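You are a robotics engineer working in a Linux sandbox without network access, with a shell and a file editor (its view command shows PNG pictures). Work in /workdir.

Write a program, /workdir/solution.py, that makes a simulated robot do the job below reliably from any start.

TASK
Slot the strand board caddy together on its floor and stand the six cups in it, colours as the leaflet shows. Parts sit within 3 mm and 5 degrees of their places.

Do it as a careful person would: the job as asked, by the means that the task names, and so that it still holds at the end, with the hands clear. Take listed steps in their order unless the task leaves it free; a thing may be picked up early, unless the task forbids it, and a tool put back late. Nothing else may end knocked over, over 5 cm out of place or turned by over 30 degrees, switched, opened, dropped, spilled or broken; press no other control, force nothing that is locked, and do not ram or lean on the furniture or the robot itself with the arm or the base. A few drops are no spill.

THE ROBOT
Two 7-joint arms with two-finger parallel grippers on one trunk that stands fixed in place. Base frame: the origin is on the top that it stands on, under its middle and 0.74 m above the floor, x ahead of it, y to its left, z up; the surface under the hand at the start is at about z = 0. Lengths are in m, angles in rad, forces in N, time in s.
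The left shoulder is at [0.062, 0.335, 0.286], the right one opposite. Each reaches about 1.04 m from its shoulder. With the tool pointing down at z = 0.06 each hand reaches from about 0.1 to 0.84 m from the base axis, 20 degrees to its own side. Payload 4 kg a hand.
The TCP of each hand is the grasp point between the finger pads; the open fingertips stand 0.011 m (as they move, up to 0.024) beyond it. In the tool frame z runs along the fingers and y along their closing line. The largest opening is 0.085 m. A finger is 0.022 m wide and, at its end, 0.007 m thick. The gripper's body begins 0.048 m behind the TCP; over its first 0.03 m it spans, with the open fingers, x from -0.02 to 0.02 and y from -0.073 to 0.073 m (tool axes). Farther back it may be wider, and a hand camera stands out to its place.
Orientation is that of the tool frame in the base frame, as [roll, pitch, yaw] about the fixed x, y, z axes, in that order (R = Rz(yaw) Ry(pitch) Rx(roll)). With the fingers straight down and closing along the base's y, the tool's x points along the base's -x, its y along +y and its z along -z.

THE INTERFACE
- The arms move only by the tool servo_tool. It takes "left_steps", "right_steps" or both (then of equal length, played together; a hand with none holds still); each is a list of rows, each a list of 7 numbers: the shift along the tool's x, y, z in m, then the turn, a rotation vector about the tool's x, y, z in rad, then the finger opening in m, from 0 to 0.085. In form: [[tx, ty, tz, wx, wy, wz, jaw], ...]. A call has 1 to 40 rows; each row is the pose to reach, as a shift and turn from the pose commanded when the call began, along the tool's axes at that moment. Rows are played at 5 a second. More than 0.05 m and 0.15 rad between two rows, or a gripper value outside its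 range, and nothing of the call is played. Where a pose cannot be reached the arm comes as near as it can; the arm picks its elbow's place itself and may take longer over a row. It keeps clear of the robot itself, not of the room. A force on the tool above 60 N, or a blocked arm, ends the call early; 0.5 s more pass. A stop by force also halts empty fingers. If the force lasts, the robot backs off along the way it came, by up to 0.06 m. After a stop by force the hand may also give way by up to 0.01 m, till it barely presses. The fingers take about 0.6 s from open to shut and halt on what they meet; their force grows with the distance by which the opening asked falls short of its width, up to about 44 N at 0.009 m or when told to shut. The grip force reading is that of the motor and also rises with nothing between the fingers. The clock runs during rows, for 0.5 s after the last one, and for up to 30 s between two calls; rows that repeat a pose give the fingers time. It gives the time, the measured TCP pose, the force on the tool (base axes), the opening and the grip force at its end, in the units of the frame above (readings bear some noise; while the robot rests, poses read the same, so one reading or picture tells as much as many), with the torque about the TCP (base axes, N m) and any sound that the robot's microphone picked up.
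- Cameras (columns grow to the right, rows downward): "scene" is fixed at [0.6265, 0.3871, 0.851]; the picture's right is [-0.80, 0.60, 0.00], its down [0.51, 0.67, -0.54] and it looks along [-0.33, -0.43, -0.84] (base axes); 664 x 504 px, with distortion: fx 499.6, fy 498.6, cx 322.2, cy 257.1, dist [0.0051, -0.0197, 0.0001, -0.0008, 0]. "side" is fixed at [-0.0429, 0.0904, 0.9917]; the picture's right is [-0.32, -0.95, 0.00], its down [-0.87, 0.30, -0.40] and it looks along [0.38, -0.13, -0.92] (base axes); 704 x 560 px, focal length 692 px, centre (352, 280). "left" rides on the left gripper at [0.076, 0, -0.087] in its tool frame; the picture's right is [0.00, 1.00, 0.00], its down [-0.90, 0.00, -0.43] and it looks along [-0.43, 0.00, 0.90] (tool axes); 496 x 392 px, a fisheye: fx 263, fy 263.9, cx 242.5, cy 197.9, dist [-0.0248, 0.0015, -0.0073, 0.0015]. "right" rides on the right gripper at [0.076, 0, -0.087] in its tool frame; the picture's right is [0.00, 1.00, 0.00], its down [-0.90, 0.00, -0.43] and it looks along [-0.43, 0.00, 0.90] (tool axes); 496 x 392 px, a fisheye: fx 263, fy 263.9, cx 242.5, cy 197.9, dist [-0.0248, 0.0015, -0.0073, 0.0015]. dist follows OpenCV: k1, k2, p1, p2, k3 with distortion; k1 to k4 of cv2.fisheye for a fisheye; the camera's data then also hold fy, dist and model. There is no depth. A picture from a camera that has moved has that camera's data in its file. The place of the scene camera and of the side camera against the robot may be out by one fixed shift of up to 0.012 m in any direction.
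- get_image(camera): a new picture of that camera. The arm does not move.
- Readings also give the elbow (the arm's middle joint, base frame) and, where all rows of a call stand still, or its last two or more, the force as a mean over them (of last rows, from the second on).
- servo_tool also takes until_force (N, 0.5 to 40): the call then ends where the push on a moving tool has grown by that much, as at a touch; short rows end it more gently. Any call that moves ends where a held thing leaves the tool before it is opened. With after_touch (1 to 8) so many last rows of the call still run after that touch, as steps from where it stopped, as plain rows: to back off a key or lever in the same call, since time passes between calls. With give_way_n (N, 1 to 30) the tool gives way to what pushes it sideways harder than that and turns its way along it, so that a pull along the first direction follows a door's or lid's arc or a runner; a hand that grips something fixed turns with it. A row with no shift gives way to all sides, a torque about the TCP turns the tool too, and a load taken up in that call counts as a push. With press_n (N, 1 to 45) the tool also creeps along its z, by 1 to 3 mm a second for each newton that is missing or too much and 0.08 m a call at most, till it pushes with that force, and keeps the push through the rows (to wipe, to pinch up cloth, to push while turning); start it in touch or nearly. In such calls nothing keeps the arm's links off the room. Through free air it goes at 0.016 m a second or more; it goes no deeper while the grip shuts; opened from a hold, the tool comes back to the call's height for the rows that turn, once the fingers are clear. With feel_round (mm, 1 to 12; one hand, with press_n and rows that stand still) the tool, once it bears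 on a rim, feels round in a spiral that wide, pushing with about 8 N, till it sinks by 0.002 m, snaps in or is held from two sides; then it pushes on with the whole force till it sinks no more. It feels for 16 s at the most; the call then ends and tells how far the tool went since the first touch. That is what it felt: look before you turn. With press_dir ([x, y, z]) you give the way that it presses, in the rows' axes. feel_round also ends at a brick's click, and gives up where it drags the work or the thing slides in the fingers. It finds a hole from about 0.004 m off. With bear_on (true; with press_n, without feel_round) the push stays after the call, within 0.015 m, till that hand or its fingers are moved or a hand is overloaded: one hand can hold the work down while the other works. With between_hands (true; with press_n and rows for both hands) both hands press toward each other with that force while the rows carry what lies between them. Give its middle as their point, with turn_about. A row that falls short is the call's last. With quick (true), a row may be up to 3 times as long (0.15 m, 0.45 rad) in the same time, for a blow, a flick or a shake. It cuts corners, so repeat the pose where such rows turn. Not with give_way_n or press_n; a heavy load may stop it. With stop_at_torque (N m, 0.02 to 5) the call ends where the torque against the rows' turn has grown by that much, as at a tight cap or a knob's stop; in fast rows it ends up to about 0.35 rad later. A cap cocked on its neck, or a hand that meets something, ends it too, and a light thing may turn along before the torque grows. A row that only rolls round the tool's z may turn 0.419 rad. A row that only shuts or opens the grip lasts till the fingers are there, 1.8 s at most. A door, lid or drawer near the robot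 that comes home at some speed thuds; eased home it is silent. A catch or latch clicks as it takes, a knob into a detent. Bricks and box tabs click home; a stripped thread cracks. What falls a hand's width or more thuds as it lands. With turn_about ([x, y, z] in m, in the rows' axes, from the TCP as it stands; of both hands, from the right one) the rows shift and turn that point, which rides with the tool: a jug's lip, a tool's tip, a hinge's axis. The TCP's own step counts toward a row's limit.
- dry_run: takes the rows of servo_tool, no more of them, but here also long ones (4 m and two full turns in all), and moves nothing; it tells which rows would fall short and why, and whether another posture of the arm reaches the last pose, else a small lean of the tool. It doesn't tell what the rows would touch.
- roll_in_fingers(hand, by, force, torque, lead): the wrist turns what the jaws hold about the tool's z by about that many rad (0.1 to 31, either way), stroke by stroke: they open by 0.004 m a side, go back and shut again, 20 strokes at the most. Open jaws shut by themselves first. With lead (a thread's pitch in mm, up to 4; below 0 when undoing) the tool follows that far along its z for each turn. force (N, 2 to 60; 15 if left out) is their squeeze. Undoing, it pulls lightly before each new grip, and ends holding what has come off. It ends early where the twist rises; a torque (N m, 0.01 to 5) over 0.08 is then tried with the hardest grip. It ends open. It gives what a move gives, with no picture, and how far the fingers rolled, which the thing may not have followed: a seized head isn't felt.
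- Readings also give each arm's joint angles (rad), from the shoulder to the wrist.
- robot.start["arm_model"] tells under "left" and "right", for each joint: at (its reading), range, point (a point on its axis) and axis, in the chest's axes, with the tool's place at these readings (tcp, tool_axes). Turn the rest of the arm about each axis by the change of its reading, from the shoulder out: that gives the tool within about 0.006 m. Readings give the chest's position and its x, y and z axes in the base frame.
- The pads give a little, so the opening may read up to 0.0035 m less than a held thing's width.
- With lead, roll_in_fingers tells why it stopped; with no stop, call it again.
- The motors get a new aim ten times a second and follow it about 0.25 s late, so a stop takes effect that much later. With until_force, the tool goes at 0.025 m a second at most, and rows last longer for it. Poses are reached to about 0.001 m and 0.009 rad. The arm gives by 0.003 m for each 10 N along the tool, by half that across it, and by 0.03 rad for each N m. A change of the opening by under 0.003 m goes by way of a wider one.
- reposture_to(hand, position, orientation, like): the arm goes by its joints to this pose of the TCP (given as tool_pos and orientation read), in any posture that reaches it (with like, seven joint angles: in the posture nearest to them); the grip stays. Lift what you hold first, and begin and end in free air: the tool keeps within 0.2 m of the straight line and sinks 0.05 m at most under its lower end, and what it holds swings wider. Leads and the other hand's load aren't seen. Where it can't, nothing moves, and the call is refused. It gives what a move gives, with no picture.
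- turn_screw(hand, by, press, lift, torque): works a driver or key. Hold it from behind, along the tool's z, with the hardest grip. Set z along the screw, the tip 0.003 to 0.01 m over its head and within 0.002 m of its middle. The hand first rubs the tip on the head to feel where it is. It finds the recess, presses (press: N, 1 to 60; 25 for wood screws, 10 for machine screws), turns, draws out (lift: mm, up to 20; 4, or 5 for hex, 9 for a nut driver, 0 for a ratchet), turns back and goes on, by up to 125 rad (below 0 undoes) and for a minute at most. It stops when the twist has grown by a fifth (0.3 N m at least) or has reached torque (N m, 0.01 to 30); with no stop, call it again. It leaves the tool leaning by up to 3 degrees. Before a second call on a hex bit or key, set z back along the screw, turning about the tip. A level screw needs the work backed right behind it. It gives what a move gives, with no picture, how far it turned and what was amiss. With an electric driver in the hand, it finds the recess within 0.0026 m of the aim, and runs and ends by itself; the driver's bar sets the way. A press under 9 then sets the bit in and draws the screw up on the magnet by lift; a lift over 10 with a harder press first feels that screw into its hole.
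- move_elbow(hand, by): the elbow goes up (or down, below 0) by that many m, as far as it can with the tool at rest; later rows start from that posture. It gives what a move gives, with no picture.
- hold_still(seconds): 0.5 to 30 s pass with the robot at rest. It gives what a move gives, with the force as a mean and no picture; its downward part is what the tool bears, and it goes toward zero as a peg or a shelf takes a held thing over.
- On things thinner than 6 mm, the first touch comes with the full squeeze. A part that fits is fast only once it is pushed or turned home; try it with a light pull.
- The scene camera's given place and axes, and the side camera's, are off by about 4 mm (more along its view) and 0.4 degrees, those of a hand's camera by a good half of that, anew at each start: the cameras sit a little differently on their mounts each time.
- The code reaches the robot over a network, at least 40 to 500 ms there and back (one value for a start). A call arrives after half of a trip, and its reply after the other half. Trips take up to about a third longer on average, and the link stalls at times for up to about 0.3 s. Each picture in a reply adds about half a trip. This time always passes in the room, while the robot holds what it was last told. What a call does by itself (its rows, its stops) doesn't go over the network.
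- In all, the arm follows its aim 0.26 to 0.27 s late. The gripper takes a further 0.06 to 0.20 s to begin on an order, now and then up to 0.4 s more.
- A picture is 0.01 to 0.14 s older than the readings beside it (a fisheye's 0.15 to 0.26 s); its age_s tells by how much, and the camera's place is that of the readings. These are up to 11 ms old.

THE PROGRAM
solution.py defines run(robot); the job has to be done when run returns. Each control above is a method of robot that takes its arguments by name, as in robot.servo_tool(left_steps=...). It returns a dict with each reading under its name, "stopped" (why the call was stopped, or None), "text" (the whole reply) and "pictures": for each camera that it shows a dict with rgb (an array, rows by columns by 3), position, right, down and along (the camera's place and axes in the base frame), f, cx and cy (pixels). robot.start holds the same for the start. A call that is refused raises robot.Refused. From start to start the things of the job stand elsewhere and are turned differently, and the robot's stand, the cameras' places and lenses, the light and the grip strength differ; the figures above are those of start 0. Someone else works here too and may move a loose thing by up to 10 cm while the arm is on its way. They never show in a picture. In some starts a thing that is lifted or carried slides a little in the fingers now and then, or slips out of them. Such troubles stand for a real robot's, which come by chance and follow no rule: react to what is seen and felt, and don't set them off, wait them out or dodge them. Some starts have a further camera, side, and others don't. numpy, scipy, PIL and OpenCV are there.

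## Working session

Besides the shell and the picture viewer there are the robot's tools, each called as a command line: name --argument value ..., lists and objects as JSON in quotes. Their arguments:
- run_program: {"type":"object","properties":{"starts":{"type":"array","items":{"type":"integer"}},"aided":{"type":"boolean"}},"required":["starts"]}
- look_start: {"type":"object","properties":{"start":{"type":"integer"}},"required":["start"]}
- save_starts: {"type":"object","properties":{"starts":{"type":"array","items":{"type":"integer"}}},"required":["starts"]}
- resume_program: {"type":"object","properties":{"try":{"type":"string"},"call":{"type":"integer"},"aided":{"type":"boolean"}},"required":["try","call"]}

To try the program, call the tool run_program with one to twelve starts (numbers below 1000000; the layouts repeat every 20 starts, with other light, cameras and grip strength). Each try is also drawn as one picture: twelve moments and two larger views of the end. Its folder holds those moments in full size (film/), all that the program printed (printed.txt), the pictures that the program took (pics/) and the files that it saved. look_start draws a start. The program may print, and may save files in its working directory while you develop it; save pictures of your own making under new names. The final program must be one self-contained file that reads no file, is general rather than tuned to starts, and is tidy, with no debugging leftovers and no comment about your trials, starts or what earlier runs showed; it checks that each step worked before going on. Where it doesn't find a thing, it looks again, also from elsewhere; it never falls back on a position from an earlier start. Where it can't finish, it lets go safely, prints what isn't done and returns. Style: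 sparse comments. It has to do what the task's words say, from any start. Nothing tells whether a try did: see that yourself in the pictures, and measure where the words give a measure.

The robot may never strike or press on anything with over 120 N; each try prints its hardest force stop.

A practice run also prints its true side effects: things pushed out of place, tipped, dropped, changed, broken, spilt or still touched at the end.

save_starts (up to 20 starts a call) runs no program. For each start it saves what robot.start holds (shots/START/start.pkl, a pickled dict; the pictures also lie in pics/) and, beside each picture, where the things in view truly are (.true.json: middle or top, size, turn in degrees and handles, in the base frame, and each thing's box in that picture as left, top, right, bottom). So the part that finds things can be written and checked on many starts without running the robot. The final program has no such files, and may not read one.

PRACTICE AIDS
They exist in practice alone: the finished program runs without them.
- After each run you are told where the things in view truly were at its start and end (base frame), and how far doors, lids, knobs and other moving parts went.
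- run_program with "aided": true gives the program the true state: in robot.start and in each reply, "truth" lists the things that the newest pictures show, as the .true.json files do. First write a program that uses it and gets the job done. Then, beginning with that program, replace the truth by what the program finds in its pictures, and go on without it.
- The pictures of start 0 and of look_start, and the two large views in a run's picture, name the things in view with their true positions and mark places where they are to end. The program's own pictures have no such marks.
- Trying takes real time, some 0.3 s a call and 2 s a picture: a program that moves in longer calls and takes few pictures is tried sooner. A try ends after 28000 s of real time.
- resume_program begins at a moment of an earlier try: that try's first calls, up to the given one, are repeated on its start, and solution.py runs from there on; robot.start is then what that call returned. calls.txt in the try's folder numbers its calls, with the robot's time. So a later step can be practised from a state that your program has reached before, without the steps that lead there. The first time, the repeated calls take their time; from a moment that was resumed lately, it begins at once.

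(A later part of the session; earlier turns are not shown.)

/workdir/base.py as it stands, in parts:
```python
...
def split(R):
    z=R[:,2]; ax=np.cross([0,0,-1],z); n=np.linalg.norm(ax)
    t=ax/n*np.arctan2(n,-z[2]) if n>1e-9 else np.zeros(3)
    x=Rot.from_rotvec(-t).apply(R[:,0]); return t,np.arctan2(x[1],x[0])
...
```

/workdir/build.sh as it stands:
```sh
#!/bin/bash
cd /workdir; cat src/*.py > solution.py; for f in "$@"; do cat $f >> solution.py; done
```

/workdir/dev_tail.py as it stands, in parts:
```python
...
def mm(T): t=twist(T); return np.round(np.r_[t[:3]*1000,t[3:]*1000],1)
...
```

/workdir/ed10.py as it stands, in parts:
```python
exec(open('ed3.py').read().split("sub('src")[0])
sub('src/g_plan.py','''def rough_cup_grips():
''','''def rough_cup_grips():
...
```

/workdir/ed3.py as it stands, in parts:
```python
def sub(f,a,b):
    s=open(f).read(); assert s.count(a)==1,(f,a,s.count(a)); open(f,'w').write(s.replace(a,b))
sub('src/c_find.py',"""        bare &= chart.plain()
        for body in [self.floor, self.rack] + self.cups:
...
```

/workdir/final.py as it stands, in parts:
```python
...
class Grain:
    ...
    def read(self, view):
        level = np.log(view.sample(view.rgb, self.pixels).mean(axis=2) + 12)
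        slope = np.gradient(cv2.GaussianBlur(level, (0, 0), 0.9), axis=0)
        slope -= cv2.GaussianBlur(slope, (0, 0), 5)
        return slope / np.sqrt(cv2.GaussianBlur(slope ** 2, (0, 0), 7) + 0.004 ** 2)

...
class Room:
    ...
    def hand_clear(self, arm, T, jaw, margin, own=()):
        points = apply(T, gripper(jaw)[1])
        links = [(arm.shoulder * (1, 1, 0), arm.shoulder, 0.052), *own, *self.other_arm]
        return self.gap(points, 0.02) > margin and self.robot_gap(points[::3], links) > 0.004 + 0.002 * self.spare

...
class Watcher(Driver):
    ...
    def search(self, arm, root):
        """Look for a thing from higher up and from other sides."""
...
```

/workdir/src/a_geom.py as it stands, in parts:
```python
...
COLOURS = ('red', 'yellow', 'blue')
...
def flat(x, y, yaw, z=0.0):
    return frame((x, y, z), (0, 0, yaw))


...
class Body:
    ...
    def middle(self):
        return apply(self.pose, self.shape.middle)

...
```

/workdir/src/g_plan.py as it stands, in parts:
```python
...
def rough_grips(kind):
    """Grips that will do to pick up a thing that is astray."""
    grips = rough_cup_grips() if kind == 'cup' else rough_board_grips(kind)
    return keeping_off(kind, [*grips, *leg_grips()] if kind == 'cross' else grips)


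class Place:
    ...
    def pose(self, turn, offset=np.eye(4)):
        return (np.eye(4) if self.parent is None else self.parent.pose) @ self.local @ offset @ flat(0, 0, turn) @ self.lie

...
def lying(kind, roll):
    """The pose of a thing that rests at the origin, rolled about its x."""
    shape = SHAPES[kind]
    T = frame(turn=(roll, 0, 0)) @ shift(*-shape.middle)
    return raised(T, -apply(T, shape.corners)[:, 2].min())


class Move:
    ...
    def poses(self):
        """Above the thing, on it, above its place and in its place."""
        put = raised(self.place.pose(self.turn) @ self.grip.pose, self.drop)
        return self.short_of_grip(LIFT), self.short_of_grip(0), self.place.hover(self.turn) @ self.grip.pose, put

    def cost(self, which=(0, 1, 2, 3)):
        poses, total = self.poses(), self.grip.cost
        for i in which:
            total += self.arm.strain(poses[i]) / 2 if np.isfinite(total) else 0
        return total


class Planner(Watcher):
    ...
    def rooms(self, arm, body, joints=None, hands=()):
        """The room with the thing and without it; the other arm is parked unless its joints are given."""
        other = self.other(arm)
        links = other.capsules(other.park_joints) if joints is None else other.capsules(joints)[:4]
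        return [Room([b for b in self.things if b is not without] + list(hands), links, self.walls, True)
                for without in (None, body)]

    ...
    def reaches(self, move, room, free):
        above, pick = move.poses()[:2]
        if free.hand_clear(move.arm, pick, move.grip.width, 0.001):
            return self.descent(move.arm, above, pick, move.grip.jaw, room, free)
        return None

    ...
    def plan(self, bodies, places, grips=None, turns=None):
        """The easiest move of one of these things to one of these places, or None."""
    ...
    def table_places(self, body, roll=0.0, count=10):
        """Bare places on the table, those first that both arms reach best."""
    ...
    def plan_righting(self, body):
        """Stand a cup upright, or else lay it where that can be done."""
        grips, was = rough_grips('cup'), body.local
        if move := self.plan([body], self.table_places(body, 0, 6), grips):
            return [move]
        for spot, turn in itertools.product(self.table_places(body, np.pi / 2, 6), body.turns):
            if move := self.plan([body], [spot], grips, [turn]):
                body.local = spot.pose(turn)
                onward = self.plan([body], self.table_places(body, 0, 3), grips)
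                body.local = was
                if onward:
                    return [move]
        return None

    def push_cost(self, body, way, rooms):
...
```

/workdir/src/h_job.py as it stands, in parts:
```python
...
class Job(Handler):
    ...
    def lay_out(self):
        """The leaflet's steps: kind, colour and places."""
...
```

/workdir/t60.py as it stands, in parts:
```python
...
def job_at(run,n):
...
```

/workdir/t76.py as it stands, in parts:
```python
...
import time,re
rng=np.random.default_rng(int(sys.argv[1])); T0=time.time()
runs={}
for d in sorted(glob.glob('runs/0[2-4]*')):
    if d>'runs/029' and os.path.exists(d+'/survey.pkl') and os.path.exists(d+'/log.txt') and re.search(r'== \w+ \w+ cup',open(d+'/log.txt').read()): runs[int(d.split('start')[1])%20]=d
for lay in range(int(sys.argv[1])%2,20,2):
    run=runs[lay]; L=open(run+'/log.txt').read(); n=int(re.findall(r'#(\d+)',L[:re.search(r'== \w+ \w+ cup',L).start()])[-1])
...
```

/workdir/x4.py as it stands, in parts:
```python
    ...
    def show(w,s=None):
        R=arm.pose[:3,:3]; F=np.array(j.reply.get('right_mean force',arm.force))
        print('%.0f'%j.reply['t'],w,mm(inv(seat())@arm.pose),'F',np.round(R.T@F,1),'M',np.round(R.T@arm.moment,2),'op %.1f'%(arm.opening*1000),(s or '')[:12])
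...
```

```bash
cd /workdir && cat > t77.py <<'E'
exec(open('t76.py').read().split('for lay in')[0].replace('int(sys.argv[1])','0'))
def setup(lay,xy,roll,yaw):
    run=runs[lay]; L=open(run+'/log.txt').read(); n=int(re.findall(r'#(\d+)',L[:re.search(r'== \w+ \w+ cup',L).start()])[-1])
    job=job_at(run,n); job.active=job.arms[1]; job.found.pattern=COLOURS*2; job.lay_out()
    cup=min([b for b in job.things if b.kind=='cup'],key=lambda b:np.linalg.norm(b.middle[:2]-xy))
    cup.local,cup.astray=flat(*xy,yaw)@lying('cup',roll),True
    return job,cup
if sys.argv[0]=='t77.py':
  for lay,xy,roll,yaw in eval(sys.argv[1]):
    job,b=setup(lay,xy,roll,yaw); print('places',[mm(p.local)[:2].tolist() for p in job.table_places(b,np.pi/2,6)])
    for arm in job.arms:
        room,free=job.rooms(arm,b); job.known={}; ok=[]
        for g in rough_grips('cup'):
            mv=Move(arm,b,g,job.stages[-1][2][0],0)
            if np.isfinite(mv.cost((0,1))) and free.hand_clear(arm,mv.poses()[1],g.jaw,0.002) and job.reaches(mv,room,free) is not None:
                ok.append((round(g.width*1000),int(np.abs(g.pose[:3,1]).argmax()),round(np.degrees(np.arccos(-mv.poses()[1][2,2])))))
        print(lay,arm.name,sorted(set(ok)))
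    t=time.time(); m=job.plan_righting(b); print(m and show(m),time.time()-t)
E
export OMP_NUM_THREADS=1; (timeout 570 python t77.py "[(10,(.562,-.368),np.pi,0.3),(14,(.522,.102),np.pi,1),(13,(.18,-.076),np.pi,2)]" > o1.txt 2>&1 & timeout 570 python t77.py "[(6,(.291,-.299),np.pi,0.3),(6,(.149,-.317),np.pi/2,0.2),(13,(.148,-.346),np.pi/2,1.5)]" > o2.txt 2>&1; wait); cat o1.txt o2.txt | cut -c1-260
```

```text
places [[180.0, 0.0], [180.0, -60.0], [150.0, 60.0], [120.0, -90.0], [180.0, -120.0], [510.0, -90.0]]
10 left [(49, 0, 30), (49, 0, 45)]
10 right [(49, 0, 0), (49, 0, 15), (49, 0, 30), (49, 0, 45), (49, 1, 0), (49, 1, 15), (49, 1, 30)]
None 6.539495944976807
places [[330.0, 0.0], [390.0, 0.0], [360.0, 60.0], [450.0, 0.0], [420.0, 60.0], [150.0, -60.0]]
14 left [(49, 0, 0), (49, 0, 15), (49, 0, 30), (49, 1, 0), (49, 1, 15), (49, 1, 30), (49, 1, 45), (49, 1, 60), (49, 1, 75)]
14 right [(49, 0, 0), (49, 0, 15), (49, 0, 30), (49, 1, 0), (49, 1, 15), (49, 1, 30), (49, 1, 45), (49, 1, 60)]
None 6.899412155151367
places [[210.0, 0.0], [150.0, 0.0], [210.0, -60.0], [180.0, 60.0], [150.0, -60.0], [210.0, -120.0]]
13 left [(49, 0, 0), (49, 0, 15), (49, 0, 30), (49, 0, 45), (49, 1, 0), (49, 1, 15), (49, 1, 30)]
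13 right [(49, 0, 0), (49, 0, 15), (49, 0, 30), (49, 0, 45), (49, 1, 0), (49, 1, 15), (49, 1, 30)]
left w49 at [ 0.  2. 29.] lean 0.79/0.79 -> [210.   0.   0.] 3.032863140106201
places [[360.0, -30.0], [360.0, -90.0], [480.0, 210.0], [450.0, 270.0], [540.0, 210.0], [210.0, 390.0]]
6 left [(49, 0, 0), (49, 0, 15)]
6 right [(49, 0, 15), (49, 0, 30), (49, 0, 45)]
right w49 at [ 0.  1. 29.] lean 0.52/1.05 -> [360. -90.   0.] 20.137218475341797
places [[360.0, -30.0], [360.0, -90.0], [480.0, 210.0], [450.0, 270.0], [540.0, 210.0], [210.0, 390.0]]
6 left []
6 right []
None 5.528373718261719
places [[150.0, 0.0], [210.0, 30.0], [150.0, 60.0], [120.0, -90.0], [150.0, 120.0], [90.0, 120.0]]
13 left []
13 right []
None 7.942880392074585
```

```bash
cd /workdir && cat > ed11.py <<'E'
exec(open('ed3.py').read().split("sub('src")[0])
sub('src/g_plan.py','''        for spot, turn in itertools.product(self.table_places(body, np.pi / 2, 6), body.turns):
            if move := self.plan([body], [spot], grips, [turn]):
                body.local = spot.pose(turn)
                onward = self.plan([body], self.table_places(body, 0, 3), grips)
                body.local = was
                if onward:
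                    return [move]
        return None
''','''        faces = body.turns if was[2, 2] < -0.5 else [0]
        for spot, turn, face in itertools.product(self.table_places(body, np.pi / 2, 6), body.turns, faces):
            body.local = start = was @ flat(0, 0, face)
            if move := self.plan([body], [spot], grips, [turn]):
                body.local = spot.pose(turn)
                if self.plan([body], self.table_places(body, 0, 3), grips):
                    body.local = start
                    return [move]
        body.local = was
        return None
''')
E
python ed11.py; python strip.py; export OMP_NUM_THREADS=1; (timeout 570 python t77.py "[(10,(.562,-.368),np.pi,0.3),(14,(.522,.102),np.pi,1)]" > o1.txt 2>&1 & timeout 570 python t77.py "[(6,(.291,-.299),np.pi,1.0),(13,(.462,-.323),np.pi,0.2),(13,(.18,-.076),np.pi,0.5)]" > o2.txt 2>&1; wait); cat o1.txt o2.txt | grep -v "^places\|\[(" | cut -c1-200;  ./build.sh dev_tail.py x11.py; mkdir -p bak/src_047; cp src/*.py bak/src_047
```

```text
unused ['run']
2426 lines; longer than 130: 0 longest 126
left w49 at [ 0.  2. 29.] lean 0.79/0.79 -> [180.   0.   0.] 3.6145431995391846
left w49 at [ 0.  2. 29.] lean 0.79/0.79 -> [330.   0.   0.] 10.483946800231934
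right w49 at [ 0. 11. 24.] lean 1.05/0.52 -> [360. -30.   0.] 17.442782878875732
right w49 at [ 0.  7. 20.] lean 0.52/1.05 -> [150. 120.   0.] 23.485270023345947
left w49 at [ 0.  2. 29.] lean 0.79/0.79 -> [210.   0.   0.] 14.19825029373169
```

run_program --starts '[302,307,320,321,324,325,326,329,332,334,338,339]'

```text
start 302: the program ran to its end; ended at 642 s after 279 calls; force stops 0; side effects: none; picture: runs/047_start302/film.png
truly, at the start (base frame, m): caddy floor middle [0.315, -0.15, 0.006], turned -90.0 degrees; caddy side middle [0.159, 0.162, 0.034], turned -87.0 degrees; caddy side middle [0.267, 0.168, 0.034], turned -87.0 degrees; cross board middle [0.195, 0.164, 0.028], turned -87.0 degrees; cross board middle [0.231, 0.166, 0.028], turned -87.0 degrees; cross board middle [0.303, 0.17, 0.028], turned -87.0 degrees; cross board middle [0.339, 0.173, 0.028], turned -87.0 degrees; handle board middle [0.375, 0.175, 0.066], turned -87.0 degrees; red parts cup middle [0.171, -0.203, 0.031], turned -60.0 degrees; red parts cup middle [0.254, -0.382, 0.031], turned -91.0 degrees; yellow parts cup middle [0.404, -0.523, 0.031], turned 57.0 degrees; yellow parts cup middle [0.267, -0.463, 0.031], turned -77.0 degrees; blue parts cup middle [0.444, -0.218, 0.031], turned 93.0 degrees; blue parts cup middle [0.457, -0.371, 0.031], turned -22.0 degrees; caddy leaflet middle [0.598, -0.088, 0.133], turned -92.0 degrees; slotted board holder middle [0.267, 0.168, 0.011], turned -87.0 degrees
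truly, at the end (base frame, m): caddy floor middle [0.314, -0.16, 0.006], turned -90.0 degrees; caddy side middle [0.251, -0.161, 0.029], turned -90.0 degrees; caddy side middle [0.377, -0.16, 0.029], turned -90.0 degrees; cross board middle [0.314, -0.129, 0.034], turned -180.0 degrees; cross board middle [0.314, -0.192, 0.034], turned -180.0 degrees; cross board middle [0.313, -0.066, 0.034], turned 0.0 degrees; cross board middle [0.315, -0.255, 0.034], turned -180.0 degrees; handle board middle [0.314, -0.161, 0.072], turned -90.0 degrees; red parts cup middle [0.171, -0.203, 0.031], turned -60.0 degrees; red parts cup middle [0.254, -0.382, 0.031], turned -91.0 degrees; yellow parts cup middle [0.404, -0.523, 0.031], turned 57.0 degrees; yellow parts cup middle [0.267, -0.463, 0.031], turned -77.0 degrees; blue parts cup middle [0.444, -0.218, 0.031], turned 93.0 degrees; blue parts cup middle [0.457, -0.371, 0.031], turned -22.0 degrees; caddy leaflet middle [0.598, -0.088, 0.133], turned -92.0 degrees
The caddy is together and the six cups stand in it.

start 307: the program ran to its end; ended at 760 s after 317 calls; force stops 0; side effects: none; picture: runs/047_start307/film.png
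truly, at the start (base frame, m): caddy floor middle [0.327, -0.161, 0.006], turned -20.0 degrees; caddy side middle [0.271, 0.106, 0.034], turned -82.0 degrees; caddy side middle [0.378, 0.122, 0.034], turned -82.0 degrees; cross board middle [0.307, 0.111, 0.028], turned -82.0 degrees; cross board middle [0.342, 0.116, 0.028], turned -82.0 degrees; cross board middle [0.414, 0.127, 0.028], turned -82.0 degrees; cross board middle [0.449, 0.132, 0.028], turned -82.0 degrees; handle board middle [0.485, 0.137, 0.066], turned -82.0 degrees; red parts cup middle [0.196, -0.375, 0.031], turned -28.0 degrees; red parts cup middle [0.359, -0.428, 0.031], turned 18.0 degrees; yellow parts cup middle [0.413, -0.338, 0.031], turned -149.0 degrees; yellow parts cup middle [0.381, -0.525, 0.031], turned -61.0 degrees; blue parts cup middle [0.515, -0.358, 0.031], turned 172.0 degrees; blue parts cup middle [0.08, -0.49, 0.031], turned 159.0 degrees; slotted board holder middle [0.378, 0.122, 0.011], turned -82.0 degrees; spacer sleeve middle [0.385, -0.615, 0.011], turned -90.0 degrees
truly, at the end (base frame, m): caddy floor middle [0.327, -0.16, 0.006], turned -20.0 degrees; caddy side middle [0.306, -0.219, 0.029], turned 160.0 degrees; caddy side middle [0.349, -0.101, 0.029], turned -20.0 degrees; cross board middle [0.238, -0.127, 0.034], turned -110.0 degrees; cross board middle [0.297, -0.149, 0.034], turned -110.0 degrees; cross board middle [0.356, -0.171, 0.034], turned -110.0 degrees; cross board middle [0.415, -0.193, 0.034], turned -110.0 degrees; handle board middle [0.326, -0.16, 0.072], turned -20.0 degrees; red parts cup middle [0.196, -0.375, 0.031], turned -28.0 degrees; red parts cup middle [0.359, -0.428, 0.031], turned 18.0 degrees; yellow parts cup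 middle [0.413, -0.338, 0.031], turned -149.0 degrees; yellow parts cup middle [0.381, -0.525, 0.031], turned -61.0 degrees; blue parts cup middle [0.515, -0.358, 0.031], turned 172.0 degrees; blue parts cup middle [0.08, -0.49, 0.031], turned 159.0 degrees; slotted board holder middle [0.377, 0.122, 0.011], turned -82.0 degrees; caddy leaflet middle [0.679, -0.19, 0.133], turned -89.0 degrees
The caddy is together and the six cups stand in it.

start 320: the program ran to its end; ended at 706 s after 303 calls; force stops 0; side effects: none; picture: runs/047_start320/film.png
truly, at the start (base frame, m): caddy floor middle [0.215, -0.099, 0.006], turned -10.0 degrees; caddy side middle [0.305, 0.167, 0.034], turned -87.0 degrees; caddy side middle [0.413, 0.172, 0.034], turned -87.0 degrees; cross board middle [0.341, 0.169, 0.028], turned -87.0 degrees; cross board middle [0.377, 0.171, 0.028], turned -87.0 degrees; cross board middle [0.448, 0.174, 0.028], turned -87.0 degrees; cross board middle [0.484, 0.176, 0.028], turned -87.0 degrees; handle board middle [0.52, 0.178, 0.066], turned -87.0 degrees; red parts cup middle [0.45, -0.012, 0.031], turned -160.0 degrees; red parts cup middle [0.352, -0.28, 0.031], turned -129.0 degrees; yellow parts cup middle [0.523, -0.374, 0.031], turned -163.0 degrees; yellow parts cup middle [0.297, -0.401, 0.031], turned -74.0 degrees; blue parts cup middle [0.501, -0.25, 0.031], turned 157.0 degrees; blue parts cup middle [0.413, -0.142, 0.031], turned -156.0 degrees; caddy leaflet middle [0.679, -0.05, 0.133], turned -91.0 degrees; spacer sleeve middle [0.385, -0.465, 0.011], turned -90.0 degrees
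truly, at the end (base frame, m): caddy floor middle [0.215, -0.1, 0.006], turned -10.0 degrees; caddy side middle [0.226, -0.038, 0.029], turned -9.0 degrees; caddy side middle [0.205, -0.163, 0.029], turned 171.0 degrees; cross board middle [0.123, -0.086, 0.034], turned -100.0 degrees; cross board middle [0.309, -0.116, 0.034], turned -100.0 degrees; cross board middle [0.185, -0.096, 0.034], turned -100.0 degrees; cross board middle [0.247, -0.106, 0.034], turned -100.0 degrees; handle board middle [0.216, -0.101, 0.072], turned 171.0 degrees; red parts cup middle [0.45, -0.012, 0.031], turned -160.0 degrees; red parts cup middle [0.352, -0.28, 0.031], turned -129.0 degrees; yellow parts cup middle [0.523, -0.374, 0.031], turned -163.0 degrees; yellow parts cup middle [0.297, -0.401, 0.031], turned -74.0 degrees; blue parts cup middle [0.501, -0.25, 0.031], turned 157.0 degrees; blue parts cup middle [0.413, -0.142, 0.031], turned -156.0 degrees; slotted board holder middle [0.412, 0.172, 0.011], turned -87.0 degrees
The caddy is together and the six cups stand in it.

start 321: the program ran to its end; ended at 675 s after 299 calls; force stops 0; side effects: none; picture: runs/047_start321/film.png
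truly, at the start (base frame, m): caddy floor middle [0.375, -0.048, 0.006], turned 79.0 degrees; caddy side middle [0.249, 0.245, 0.034], turned -94.0 degrees; caddy side middle [0.357, 0.238, 0.034], turned -94.0 degrees; cross board middle [0.285, 0.243, 0.028], turned -94.0 degrees; cross board middle [0.321, 0.24, 0.028], turned -94.0 degrees; cross board middle [0.393, 0.235, 0.028], turned -94.0 degrees; cross board middle [0.429, 0.233, 0.028], turned -94.0 degrees; handle board middle [0.465, 0.23, 0.066], turned -94.0 degrees; red parts cup middle [0.437, -0.41, 0.031], turned 43.0 degrees; red parts cup middle [0.127, -0.116, 0.031], turned 116.0 degrees; yellow parts cup middle [0.301, -0.227, 0.031], turned -161.0 degrees; yellow parts cup middle [0.251, -0.356, 0.031], turned 126.0 degrees; blue parts cup middle [0.44, -0.292, 0.031], turned 30.0 degrees; blue parts cup middle [0.136, -0.248, 0.031], turned -160.0 degrees; caddy leaflet middle [0.61, -0.074, 0.133], turned -91.0 degrees; slotted board holder middle [0.357, 0.238, 0.011], turned -94.0 degrees
truly, at the end (base frame, m): caddy floor middle [0.378, -0.045, 0.006], turned 80.0 degrees; caddy side middle [0.316, -0.033, 0.029], turned -100.0 degrees; caddy side middle [0.44, -0.056, 0.029], turned -100.0 degrees; cross board middle [0.361, -0.137, 0.034], turned -10.0 degrees; cross board middle [0.384, -0.013, 0.034], turned 170.0 degrees; cross board middle [0.373, -0.075, 0.034], turned -10.0 degrees; cross board middle [0.396, 0.049, 0.034], turned 170.0 degrees; handle board middle [0.379, -0.044, 0.072], turned -101.0 degrees; red parts cup middle [0.437, -0.41, 0.031], turned 43.0 degrees; red parts cup middle [0.127, -0.116, 0.031], turned 116.0 degrees; yellow parts cup middle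 [0.301, -0.227, 0.031], turned -161.0 degrees; yellow parts cup middle [0.251, -0.356, 0.031], turned 126.0 degrees; blue parts cup middle [0.44, -0.292, 0.031], turned 30.0 degrees; blue parts cup middle [0.136, -0.248, 0.031], turned -160.0 degrees; caddy leaflet middle [0.61, -0.074, 0.133], turned -91.0 degrees; slotted board holder middle [0.359, 0.238, 0.011], turned -94.0 degrees
The caddy is together and the six cups stand in it.

start 324: the program ran to its end; ended at 811 s after 370 calls; force stops 0; side effects: none; picture: runs/047_start324/film.png
truly, at the start (base frame, m): caddy floor middle [0.339, -0.183, 0.006], turned -103.0 degrees; caddy side middle [0.244, 0.091, 0.034], turned -73.0 degrees; caddy side middle [0.347, 0.123, 0.034], turned -73.0 degrees; cross board middle [0.278, 0.102, 0.028], turned -73.0 degrees; cross board middle [0.312, 0.113, 0.028], turned -73.0 degrees; cross board middle [0.381, 0.134, 0.028], turned -73.0 degrees; cross board middle [0.416, 0.145, 0.028], turned -73.0 degrees; handle board middle [0.45, 0.155, 0.066], turned -73.0 degrees; red parts cup middle [0.287, -0.53, 0.031], turned -53.0 degrees; red parts cup middle [0.581, -0.465, 0.031], turned 8.0 degrees; yellow parts cup middle [0.093, -0.188, 0.031], turned -104.0 degrees; yellow parts cup middle [0.161, -0.392, 0.031], turned -154.0 degrees; blue parts cup middle [0.48, -0.375, 0.031], turned -86.0 degrees; blue parts cup middle [0.323, -0.429, 0.031], turned 117.0 degrees; spacer sleeve middle [0.385, -0.615, 0.011], turned -90.0 degrees; spacer sleeve middle [0.33, -0.615, 0.011], turned -90.0 degrees
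truly, at the end (base frame, m): caddy floor middle [0.344, -0.181, 0.006], turned -103.0 degrees; caddy side middle [0.405, -0.195, 0.029], turned 77.0 degrees; caddy side middle [0.283, -0.167, 0.029], turned -103.0 degrees; cross board middle [0.323, -0.273, 0.034], turned 167.0 degrees; cross board middle [0.337, -0.212, 0.034], turned 167.0 degrees; cross board middle [0.351, -0.15, 0.034], turned 167.0 degrees; cross board middle [0.365, -0.089, 0.034], turned -13.0 degrees; handle board middle [0.344, -0.181, 0.072], turned -103.0 degrees; red parts cup middle [0.287, -0.53, 0.031], turned -53.0 degrees; red parts cup middle [0.581, -0.465, 0.031], turned 8.0 degrees; yellow parts cup middle [0.093, -0.188, 0.031], turned -104.0 degrees; yellow parts cup middle [0.161, -0.392, 0.031], turned -154.0 degrees; blue parts cup middle [0.48, -0.375, 0.031], turned -86.0 degrees; blue parts cup middle [0.323, -0.429, 0.031], turned 117.0 degrees; caddy leaflet middle [0.67, -0.192, 0.133], turned -91.0 degrees; slotted board holder middle [0.321, 0.119, 0.011], turned -73.0 degrees
The caddy is together and the six cups stand in it.

start 325: the program ran to its end; ended at 462 s after 198 calls; force stops 0; side effects: none; picture: runs/047_start325/film.png
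truly, at the start (base frame, m): caddy floor middle [0.338, 0.013, 0.006], turned -95.0 degrees; caddy side middle [0.206, 0.332, 0.034], turned -103.0 degrees; caddy side middle [0.311, 0.307, 0.034], turned -103.0 degrees; cross board middle [0.241, 0.324, 0.028], turned -103.0 degrees; cross board middle [0.276, 0.315, 0.028], turned -103.0 degrees; cross board middle [0.346, 0.298, 0.028], turned -103.0 degrees; cross board middle [0.381, 0.29, 0.028], turned -103.0 degrees; handle board middle [0.416, 0.282, 0.066], turned -103.0 degrees; red parts cup middle [0.157, -0.057, 0.031], turned 54.0 degrees; red parts cup middle [0.428, -0.327, 0.031], turned -82.0 degrees; yellow parts cup middle [0.538, -0.316, 0.031], turned 94.0 degrees; yellow parts cup middle [0.334, -0.267, 0.031], turned -165.0 degrees; blue parts cup middle [0.437, -0.213, 0.031], turned -107.0 degrees; blue parts cup middle [0.225, -0.218, 0.031], turned -111.0 degrees; caddy leaflet middle [0.625, -0.003, 0.133], turned -82.0 degrees; slotted board holder middle [0.311, 0.307, 0.011], turned -103.0 degrees
truly, at the end (base frame, m): caddy floor middle [0.339, 0.012, 0.006], turned -95.0 degrees; caddy side middle [0.275, 0.017, 0.029], turned -95.0 degrees; caddy side middle [0.401, 0.006, 0.029], turned -95.0 degrees; cross board middle [0.329, -0.083, 0.034], turned 175.0 degrees; cross board middle [0.335, -0.02, 0.034], turned 175.0 degrees; cross board middle [0.341, 0.043, 0.034], turned 175.0 degrees; cross board middle [0.346, 0.106, 0.034], turned 175.0 degrees; handle board middle [0.338, 0.011, 0.072], turned -95.0 degrees; red parts cup middle [0.157, -0.057, 0.031], turned 54.0 degrees; red parts cup middle [0.428, -0.327, 0.031], turned -82.0 degrees; yellow parts cup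 middle [0.538, -0.316, 0.031], turned 94.0 degrees; yellow parts cup middle [0.334, -0.267, 0.031], turned -165.0 degrees; blue parts cup middle [0.437, -0.213, 0.031], turned -107.0 degrees; blue parts cup middle [0.225, -0.218, 0.031], turned -111.0 degrees; caddy leaflet middle [0.625, -0.003, 0.133], turned -82.0 degrees; slotted board holder middle [0.311, 0.307, 0.011], turned -103.0 degrees
The caddy is together and the six cups stand in it.

start 326: the program ran to its end; ended at 971 s after 368 calls; force stops 0; side effects: none; picture: runs/047_start326/film.png
truly, at the start (base frame, m): caddy floor middle [0.203, -0.154, 0.006], turned 100.0 degrees; caddy side middle [0.15, 0.16, 0.034], turned -82.0 degrees; caddy side middle [0.257, 0.175, 0.034], turned -82.0 degrees; cross board middle [0.186, 0.165, 0.028], turned -82.0 degrees; cross board middle [0.222, 0.17, 0.028], turned -82.0 degrees; cross board middle [0.293, 0.18, 0.028], turned -82.0 degrees; cross board middle [0.329, 0.185, 0.028], turned -82.0 degrees; handle board middle [0.364, 0.189, 0.066], turned -82.0 degrees; red parts cup middle [0.302, -0.361, 0.031], turned -38.0 degrees; red parts cup middle [0.268, -0.497, 0.031], turned -113.0 degrees; yellow parts cup middle [0.177, -0.446, 0.031], turned -19.0 degrees; yellow parts cup middle [0.175, -0.34, 0.031], turned -12.0 degrees; blue parts cup middle [0.374, -0.196, 0.031], turned -144.0 degrees; blue parts cup middle [0.429, -0.496, 0.031], turned -41.0 degrees; caddy leaflet middle [0.563, -0.11, 0.133], turned -90.0 degrees; spacer sleeve middle [0.285, -0.565, 0.011], turned -90.0 degrees
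truly, at the end (base frame, m): caddy floor middle [0.204, -0.156, 0.006], turned 101.0 degrees; caddy side middle [0.266, -0.144, 0.029], turned -79.0 degrees; caddy side middle [0.142, -0.167, 0.029], turned 101.0 degrees; cross board middle [0.187, -0.062, 0.034], turned -169.0 degrees; cross board middle [0.198, -0.124, 0.034], turned -169.0 degrees; cross board middle [0.221, -0.248, 0.034], turned -169.0 degrees; cross board middle [0.21, -0.186, 0.034], turned -169.0 degrees; handle board middle [0.204, -0.155, 0.072], turned -80.0 degrees; red parts cup middle [0.302, -0.361, 0.031], turned -38.0 degrees; red parts cup middle [0.268, -0.497, 0.031], turned -113.0 degrees; yellow parts cup middle [0.177, -0.446, 0.031], turned -19.0 degrees; yellow parts cup middle [0.175, -0.34, 0.031], turned -12.0 degrees; blue parts cup middle [0.374, -0.196, 0.031], turned -144.0 degrees; blue parts cup middle [0.429, -0.496, 0.031], turned -41.0 degrees; caddy leaflet middle [0.563, -0.11, 0.133], turned -90.0 degrees; slotted board holder middle [0.257, 0.175, 0.011], turned -82.0 degrees
The caddy is together and the six cups stand in it.

start 329: the program ran to its end; ended at 726 s after 311 calls; force stops 0; side effects: none; picture: runs/047_start329/film.png
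truly, at the start (base frame, m): caddy floor middle [0.233, -0.027, 0.006], turned -88.0 degrees; caddy side middle [0.19, 0.288, 0.034], turned -91.0 degrees; caddy side middle [0.298, 0.286, 0.034], turned -91.0 degrees; cross board middle [0.226, 0.287, 0.028], turned -91.0 degrees; cross board middle [0.262, 0.287, 0.028], turned -91.0 degrees; cross board middle [0.334, 0.286, 0.028], turned -91.0 degrees; cross board middle [0.37, 0.286, 0.028], turned -91.0 degrees; handle board middle [0.406, 0.285, 0.066], turned -91.0 degrees; red parts cup middle [0.041, -0.119, 0.031], turned -140.0 degrees; red parts cup middle [0.336, -0.216, 0.031], turned 42.0 degrees; yellow parts cup middle [0.394, -0.012, 0.031], turned 81.0 degrees; yellow parts cup middle [0.441, -0.39, 0.031], turned 91.0 degrees; blue parts cup middle [0.491, -0.241, 0.031], turned -8.0 degrees; blue parts cup middle [0.212, -0.247, 0.031], turned -102.0 degrees; caddy leaflet middle [0.568, 0.02, 0.133], turned -92.0 degrees; slotted board holder middle [0.298, 0.286, 0.011], turned -91.0 degrees
truly, at the end (base frame, m): caddy floor middle [0.232, -0.029, 0.006], turned -89.0 degrees; caddy side middle [0.294, -0.027, 0.029], turned -89.0 degrees; caddy side middle [0.168, -0.029, 0.029], turned -89.0 degrees; cross board middle [0.23, 0.066, 0.034], turned 1.0 degrees; cross board middle [0.232, -0.06, 0.034], turned -179.0 degrees; cross board middle [0.231, 0.003, 0.034], turned -179.0 degrees; cross board middle [0.233, -0.123, 0.034], turned -179.0 degrees; handle board middle [0.231, -0.028, 0.072], turned -89.0 degrees; red parts cup middle [0.041, -0.119, 0.031], turned -140.0 degrees; red parts cup middle [0.336, -0.216, 0.031], turned 42.0 degrees; yellow parts cup middle [0.394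, -0.012, 0.031], turned 81.0 degrees; yellow parts cup middle [0.441, -0.39, 0.031], turned 91.0 degrees; blue parts cup middle [0.491, -0.241, 0.031], turned -8.0 degrees; blue parts cup middle [0.212, -0.247, 0.031], turned -102.0 degrees; caddy leaflet middle [0.568, 0.02, 0.133], turned -92.0 degrees; slotted board holder middle [0.299, 0.287, 0.011], turned -91.0 degrees
The caddy is together and the six cups stand in it.

start 332: the program ran to its end; ended at 850 s after 354 calls; force stops 0; side effects: none; picture: runs/047_start332/film.png
truly, at the start (base frame, m): caddy floor middle [0.157, -0.149, 0.006], turned 178.0 degrees; caddy side middle [0.148, 0.085, 0.034], turned -75.0 degrees; caddy side middle [0.252, 0.113, 0.034], turned -75.0 degrees; cross board middle [0.183, 0.094, 0.028], turned -75.0 degrees; cross board middle [0.218, 0.104, 0.028], turned -75.0 degrees; cross board middle [0.287, 0.122, 0.028], turned -75.0 degrees; cross board middle [0.322, 0.132, 0.028], turned -75.0 degrees; handle board middle [0.357, 0.141, 0.066], turned -75.0 degrees; red parts cup middle [0.39, -0.15, 0.031], turned 149.0 degrees; red parts cup middle [0.411, -0.38, 0.031], turned -27.0 degrees; yellow parts cup middle [0.165, -0.344, 0.031], turned -99.0 degrees; yellow parts cup middle [0.38, -0.55, 0.031], turned 0.0 degrees; blue parts cup middle [0.174, -0.447, 0.031], turned 150.0 degrees; blue parts cup middle [0.275, -0.361, 0.031], turned -95.0 degrees; caddy leaflet middle [0.568, -0.115, 0.133], turned -92.0 degrees; spacer sleeve middle [0.285, -0.565, 0.011], turned -90.0 degrees
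truly, at the end (base frame, m): caddy floor middle [0.153, -0.15, 0.006], turned 178.0 degrees; caddy side middle [0.15, -0.214, 0.029], turned -2.0 degrees; caddy side middle [0.155, -0.088, 0.029], turned 178.0 degrees; cross board middle [0.183, -0.152, 0.034], turned -92.0 degrees; cross board middle [0.12, -0.15, 0.034], turned 88.0 degrees; cross board middle [0.057, -0.148, 0.034], turned 88.0 degrees; cross board middle [0.246, -0.155, 0.034], turned -92.0 degrees; handle board middle [0.151, -0.151, 0.072], turned -2.0 degrees; red parts cup middle [0.39, -0.15, 0.031], turned 149.0 degrees; red parts cup middle [0.411, -0.38, 0.031], turned -27.0 degrees; yellow parts cup middle [0.165, -0.344, 0.031], turned -99.0 degrees; yellow parts cup middle [0.38, -0.55, 0.031], turned 0.0 degrees; blue parts cup middle [0.174, -0.447, 0.031], turned 150.0 degrees; blue parts cup middle [0.275, -0.361, 0.031], turned -95.0 degrees; slotted board holder middle [0.253, 0.113, 0.011], turned -75.0 degrees
The caddy is together and the six cups stand in it.

start 334: the program ran to its end; ended at 803 s after 314 calls; force stops 0; side effects: none; picture: runs/047_start334/film.png
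truly, at the start (base frame, m): caddy floor middle [0.418, 0.238, 0.006], turned -177.0 degrees; caddy side middle [0.152, 0.629, 0.034], turned -117.0 degrees; caddy side middle [0.249, 0.58, 0.034], turned -117.0 degrees; cross board middle [0.184, 0.612, 0.028], turned -117.0 degrees; cross board middle [0.217, 0.596, 0.028], turned -117.0 degrees; cross board middle [0.281, 0.564, 0.028], turned -117.0 degrees; cross board middle [0.313, 0.548, 0.028], turned -117.0 degrees; handle board middle [0.345, 0.532, 0.066], turned -117.0 degrees; red parts cup middle [0.063, 0.123, 0.031], turned -99.0 degrees; red parts cup middle [0.209, 0.022, 0.031], turned 74.0 degrees; yellow parts cup middle [0.562, -0.028, 0.031], turned 1.0 degrees; yellow parts cup middle [0.471, 0.038, 0.031], turned 135.0 degrees; blue parts cup middle [0.239, 0.107, 0.031], turned 36.0 degrees; blue parts cup middle [0.211, 0.23, 0.031], turned -100.0 degrees; spacer sleeve middle [0.385, -0.115, 0.011], turned -90.0 degrees; spacer sleeve middle [0.33, -0.115, 0.011], turned -90.0 degrees
truly, at the end (base frame, m): caddy floor middle [0.419, 0.238, 0.006], turned -177.0 degrees; caddy side middle [0.422, 0.176, 0.029], turned 3.0 degrees; caddy side middle [0.417, 0.302, 0.029], turned 3.0 degrees; cross board middle [0.325, 0.234, 0.034], turned -87.0 degrees; cross board middle [0.514, 0.243, 0.034], turned 93.0 degrees; cross board middle [0.388, 0.238, 0.034], turned 93.0 degrees; cross board middle [0.181, 0.659, 0.028], turned 95.0 degrees; handle board middle [0.131, 0.654, 0.032], turned 95.0 degrees; red parts cup middle [0.063, 0.123, 0.031], turned -99.0 degrees; red parts cup middle [0.209, 0.022, 0.031], turned 74.0 degrees; yellow parts cup middle [0.562, -0.028, 0.031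], turned 1.0 degrees; yellow parts cup middle [0.471, 0.038, 0.031], turned 135.0 degrees; blue parts cup middle [0.239, 0.107, 0.031], turned 36.0 degrees; blue parts cup middle [0.211, 0.23, 0.031], turned -100.0 degrees; slotted board holder middle [0.252, 0.666, 0.011], turned 95.0 degrees
Stopped: the handle board cannot be brought to its place.
Not in place: cross board, handle board.

start 338: the program ran to its end; ended at 917 s after 375 calls; force stops 0; side effects: none; picture: runs/047_start338/film.png
truly, at the start (base frame, m): caddy floor middle [0.395, -0.218, 0.006], turned -98.0 degrees; caddy side middle [0.178, 0.07, 0.034], turned -91.0 degrees; caddy side middle [0.286, 0.068, 0.034], turned -91.0 degrees; cross board middle [0.214, 0.069, 0.028], turned -91.0 degrees; cross board middle [0.25, 0.069, 0.028], turned -91.0 degrees; cross board middle [0.322, 0.067, 0.028], turned -91.0 degrees; cross board middle [0.358, 0.066, 0.028], turned -91.0 degrees; handle board middle [0.394, 0.066, 0.066], turned -91.0 degrees; red parts cup middle [0.202, -0.333, 0.031], turned -15.0 degrees; red parts cup middle [0.21, -0.42, 0.031], turned 90.0 degrees; yellow parts cup middle [0.329, -0.51, 0.031], turned 30.0 degrees; yellow parts cup middle [0.532, -0.456, 0.031], turned 178.0 degrees; blue parts cup middle [0.441, -0.429, 0.031], turned 105.0 degrees; blue parts cup middle [0.095, -0.45, 0.031], turned -177.0 degrees; caddy leaflet middle [0.652, -0.131, 0.133], turned -94.0 degrees; spacer sleeve middle [0.385, -0.615, 0.011], turned -90.0 degrees
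truly, at the end (base frame, m): caddy floor middle [0.396, -0.218, 0.006], turned -98.0 degrees; caddy side middle [0.333, -0.21, 0.029], turned -98.0 degrees; caddy side middle [0.458, -0.228, 0.029], turned -98.0 degrees; cross board middle [0.382, -0.312, 0.034], turned 172.0 degrees; cross board middle [0.391, -0.25, 0.034], turned 172.0 degrees; cross board middle [0.4, -0.187, 0.034], turned 172.0 degrees; cross board middle [0.409, -0.125, 0.034], turned 172.0 degrees; handle board middle [0.395, -0.218, 0.072], turned -98.0 degrees; red parts cup middle [0.202, -0.333, 0.031], turned -15.0 degrees; red parts cup middle [0.21, -0.42, 0.031], turned 90.0 degrees; yellow parts cup middle [0.329, -0.51, 0.031], turned 30.0 degrees; yellow parts cup middle [0.532, -0.456, 0.031], turned 178.0 degrees; blue parts cup middle [0.441, -0.429, 0.031], turned 105.0 degrees; blue parts cup middle [0.095, -0.45, 0.031], turned -177.0 degrees; caddy leaflet middle [0.652, -0.131, 0.133], turned -94.0 degrees; slotted board holder middle [0.285, 0.067, 0.011], turned -91.0 degrees
The caddy is together and the six cups stand in it.

start 339: the program ran to its end; ended at 795 s after 330 calls; force stops 0; side effects: none; picture: runs/047_start339/film.png
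truly, at the start (base frame, m): caddy floor middle [0.255, -0.114, 0.006], turned -90.0 degrees; caddy side middle [0.157, 0.185, 0.034], turned -100.0 degrees; caddy side middle [0.263, 0.166, 0.034], turned -100.0 degrees; cross board middle [0.192, 0.179, 0.028], turned -100.0 degrees; cross board middle [0.228, 0.173, 0.028], turned -100.0 degrees; cross board middle [0.299, 0.16, 0.028], turned -100.0 degrees; cross board middle [0.334, 0.154, 0.028], turned -100.0 degrees; handle board middle [0.37, 0.148, 0.066], turned -100.0 degrees; red parts cup middle [0.288, -0.417, 0.031], turned 29.0 degrees; red parts cup middle [0.063, -0.195, 0.031], turned 17.0 degrees; yellow parts cup middle [0.495, -0.389, 0.031], turned 61.0 degrees; yellow parts cup middle [0.401, -0.55, 0.031], turned -67.0 degrees; blue parts cup middle [0.385, -0.314, 0.031], turned -86.0 degrees; blue parts cup middle [0.197, -0.33, 0.031], turned 5.0 degrees; caddy leaflet middle [0.567, -0.092, 0.133], turned -93.0 degrees; slotted board holder middle [0.263, 0.166, 0.011], turned -100.0 degrees
truly, at the end (base frame, m): caddy floor middle [0.252, -0.116, 0.006], turned -90.0 degrees; caddy side middle [0.189, -0.117, 0.029], turned 91.0 degrees; caddy side middle [0.315, -0.116, 0.029], turned -89.0 degrees; cross board middle [0.252, -0.022, 0.034], turned 0.0 degrees; cross board middle [0.252, -0.085, 0.034], turned -180.0 degrees; cross board middle [0.253, -0.148, 0.034], turned -180.0 degrees; cross board middle [0.254, -0.211, 0.034], turned -180.0 degrees; handle board middle [0.253, -0.117, 0.072], turned -89.0 degrees; red parts cup middle [0.288, -0.417, 0.031], turned 29.0 degrees; red parts cup middle [0.063, -0.195, 0.031], turned 17.0 degrees; yellow parts cup middle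 [0.495, -0.389, 0.031], turned 61.0 degrees; yellow parts cup middle [0.401, -0.55, 0.031], turned -67.0 degrees; blue parts cup middle [0.385, -0.314, 0.031], turned -86.0 degrees; blue parts cup middle [0.197, -0.33, 0.031], turned 5.0 degrees; caddy leaflet middle [0.567, -0.092, 0.133], turned -93.0 degrees; slotted board holder middle [0.238, 0.169, 0.011], turned -100.0 degrees
The caddy is together and the six cups stand in it.
```

```bash
cd /workdir && grep -n "NOTE\|TROUBLE\| == \|refind\|STOP" runs/047_start334/log.txt | cut -c1-160 | tail -48 | head -40; for s in 324 339; do echo -- $s; grep -n "NOTE nudge\|refind rack" runs/047_start$s/log.txt | cut -c1-120; done
```

```text
88:318 == right cross board [   0.     0.    44.3 3141.6    0.     0. ] to [ 325.2  233.9   12.     0.     0.  1621.3] w 0.009
94:375 NOTE pivoted 0.0 [-0.1  0.   3.  15.5  4.6 11.9]
107:423 == left cross board [   0.     0.    44.3 3141.6    0.     0. ] to [ 513.5  242.3   12.     0.     0.  1616. ] w 0.009
109:442 refind rack [ 0.4  0.2  0.   0.   0.  -0.6] 1.3626825409176977
111:447 refind rack [-0.2 -0.2  0.   0.   0.  -0.4] 1.4714713471595533
124:482 == left cross board [   0.     0.    44.3 3141.6    0.     0. ] to [ 450.6  239.1   12.     0.     0.  1623.6] w 0.009
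126:488 refind rack [0.4 0.4 0.  0.  0.  1.2] 1.3232182255633091
128:492 refind rack [ 0.2 -0.1  0.   0.   0.   0.3] 1.3465278340491045
133:508 NOTE dropped cross board slot 4 side 1 tilt 0.26 h 36 off 3
134:510 NOTE recover the cross board slipped out of the left hand
142:538 refind rack [-0.1 -0.3  0.   0.   0.  -3. ] 1.4003855861886234
147:538 NOTE found cross board 1.10 [209. 662.  44.] [0. 0. 1.] spot [202. 660.  30.]
148:538 == right cross board [ -64.     0.    48.5 2612.1    0.  1745.4] to [380.  100.  278.    0.    0.  523.6] w 0.009
149:538 == left cross board [   0.     0.    44.3 3141.6    0.     0. ] to [ 387.7  235.8   12.     0.     0.  1623.6] w 0.009
157:616 NOTE pivoted 0.0 [ 0.4  0.3 -0.   1.8 -5.5 -0.4]
162:632 NOTE withdraw right [  268.5    35.1   353.3 -2314.9  -617.1 -1549.7] [ 2.96  0.78  1.98  2.4  -0.54  0.04 -0.22]
163:644 NOTE reposture right [ 0.39  0.11  0.28  1.39 -0.03  1.65  0.04] [ 0.32  0.11  0.2   1.39 -0.02  1.65  0.03]
172:671 == left handle board [   0.     0.   108.3 3141.6    0.     0. ] to [ 360.1  676.3    6.     0.     0.  1665.8] w 0.009
174:678 refind rack [ 0.7  0.4  0.   0.   0.  -0.6] 1.2180752735876959
176:685 refind rack [-0.   0.9  0.   0.   0.   0.7] 1.455360705659981
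177:685 == left handle board [   0.     0.   108.3 3141.6    0.     0. ] to [ 359.1  676.3    6.     0.     0.  1666.4] w 0.009
179:690 refind rack [  -3.3   -4.6    0.     0.     0.  1570.6] 0.9860311819328214
181:698 refind rack [ 0.1 -0.1  0.   0.   0.  -0.5] 1.4569995222169134
182:698 == left handle board [   0.     0.   108.3 3141.6    0.     0. ] to [ 359.3  676.4    6.     0.     0.  1666. ] w 0.009
184:703 refind rack [ 0.1 -0.2  0.   0.   0.  -1.3] 1.1912733078843047
186:710 refind rack [0.1 0.1 0.  0.  0.  0.1] 1.4592085469133051
187:710 == left handle board [   0.     0.   108.3 3141.6    0.     0. ] to [ 359.1  676.5    6.     0.     0.  1666. ] w 0.009
189:715 refind rack [-0.  -0.4  0.   0.   0.  -0.3] 1.2235353931782504
191:723 refind rack [-0.2  0.2  0.   0.   0.  -0.6] 1.4650936601317497
192:723 == left handle board [   0.     0.   108.3 3141.6    0.     0. ] to [ 358.9  676.3    6.     0.     0.  1665.4] w 0.009
194:728 refind rack [ 0.6 -0.5  0.   0.   0.  -0.4] 1.243902985342078
196:735 refind rack [-0.  -0.2  0.   0.   0.   0.6] 1.4643663598892949
197:735 == left handle board [   0.     0.   108.3 3141.6    0.     0. ] to [ 359.2  676.4    6.     0.     0.  1666. ] w 0.009
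199:740 refind rack [ 0.4 -0.3  0.   0.   0.  -0.8] 1.235909795145464
201:747 refind rack [-0.2  0.1  0.   0.   0.   0.1] 1.460086900816088
202:747 == left handle board [   0.     0.   108.3 3141.6    0.     0. ] to [ 359.1  676.1    6.     0.     0.  1666. ] w 0.009
204:752 refind rack [ 0.7 -0.8  0.   0.   0.   0.4] 1.2313617303023614
206:760 refind rack [ 0.  -0.2  0.   0.   0.  -0.1] 1.4565660478768145
207:760 == left handle board [   0.     0.   108.3 3141.6    0.     0. ] to [ 359.3  676.1    6.     0.     0.  1666. ] w 0.009
209:765 refind rack [  -3.3   -4.1    0.     0.     0.  1571.4] 0.9646226628638688
-- 324
58:222 refind rack [ -3.2 -25.4   0.    0.    0.   -5.7] 1.6146631688472692
147:526 refind rack [-0.7 -0.1  0.   0.   0.  -5.3] 1.641053247828164
-- 339
36:207 refind rack [ 0.1 -0.1  0.   0.   0.  -0.7] 1.5455638131201543
58:273 refind rack [  1.6 -25.    0.    0.    0.    3.8] 1.772475122326681
```

View /workdir/runs/047_start334/film.png

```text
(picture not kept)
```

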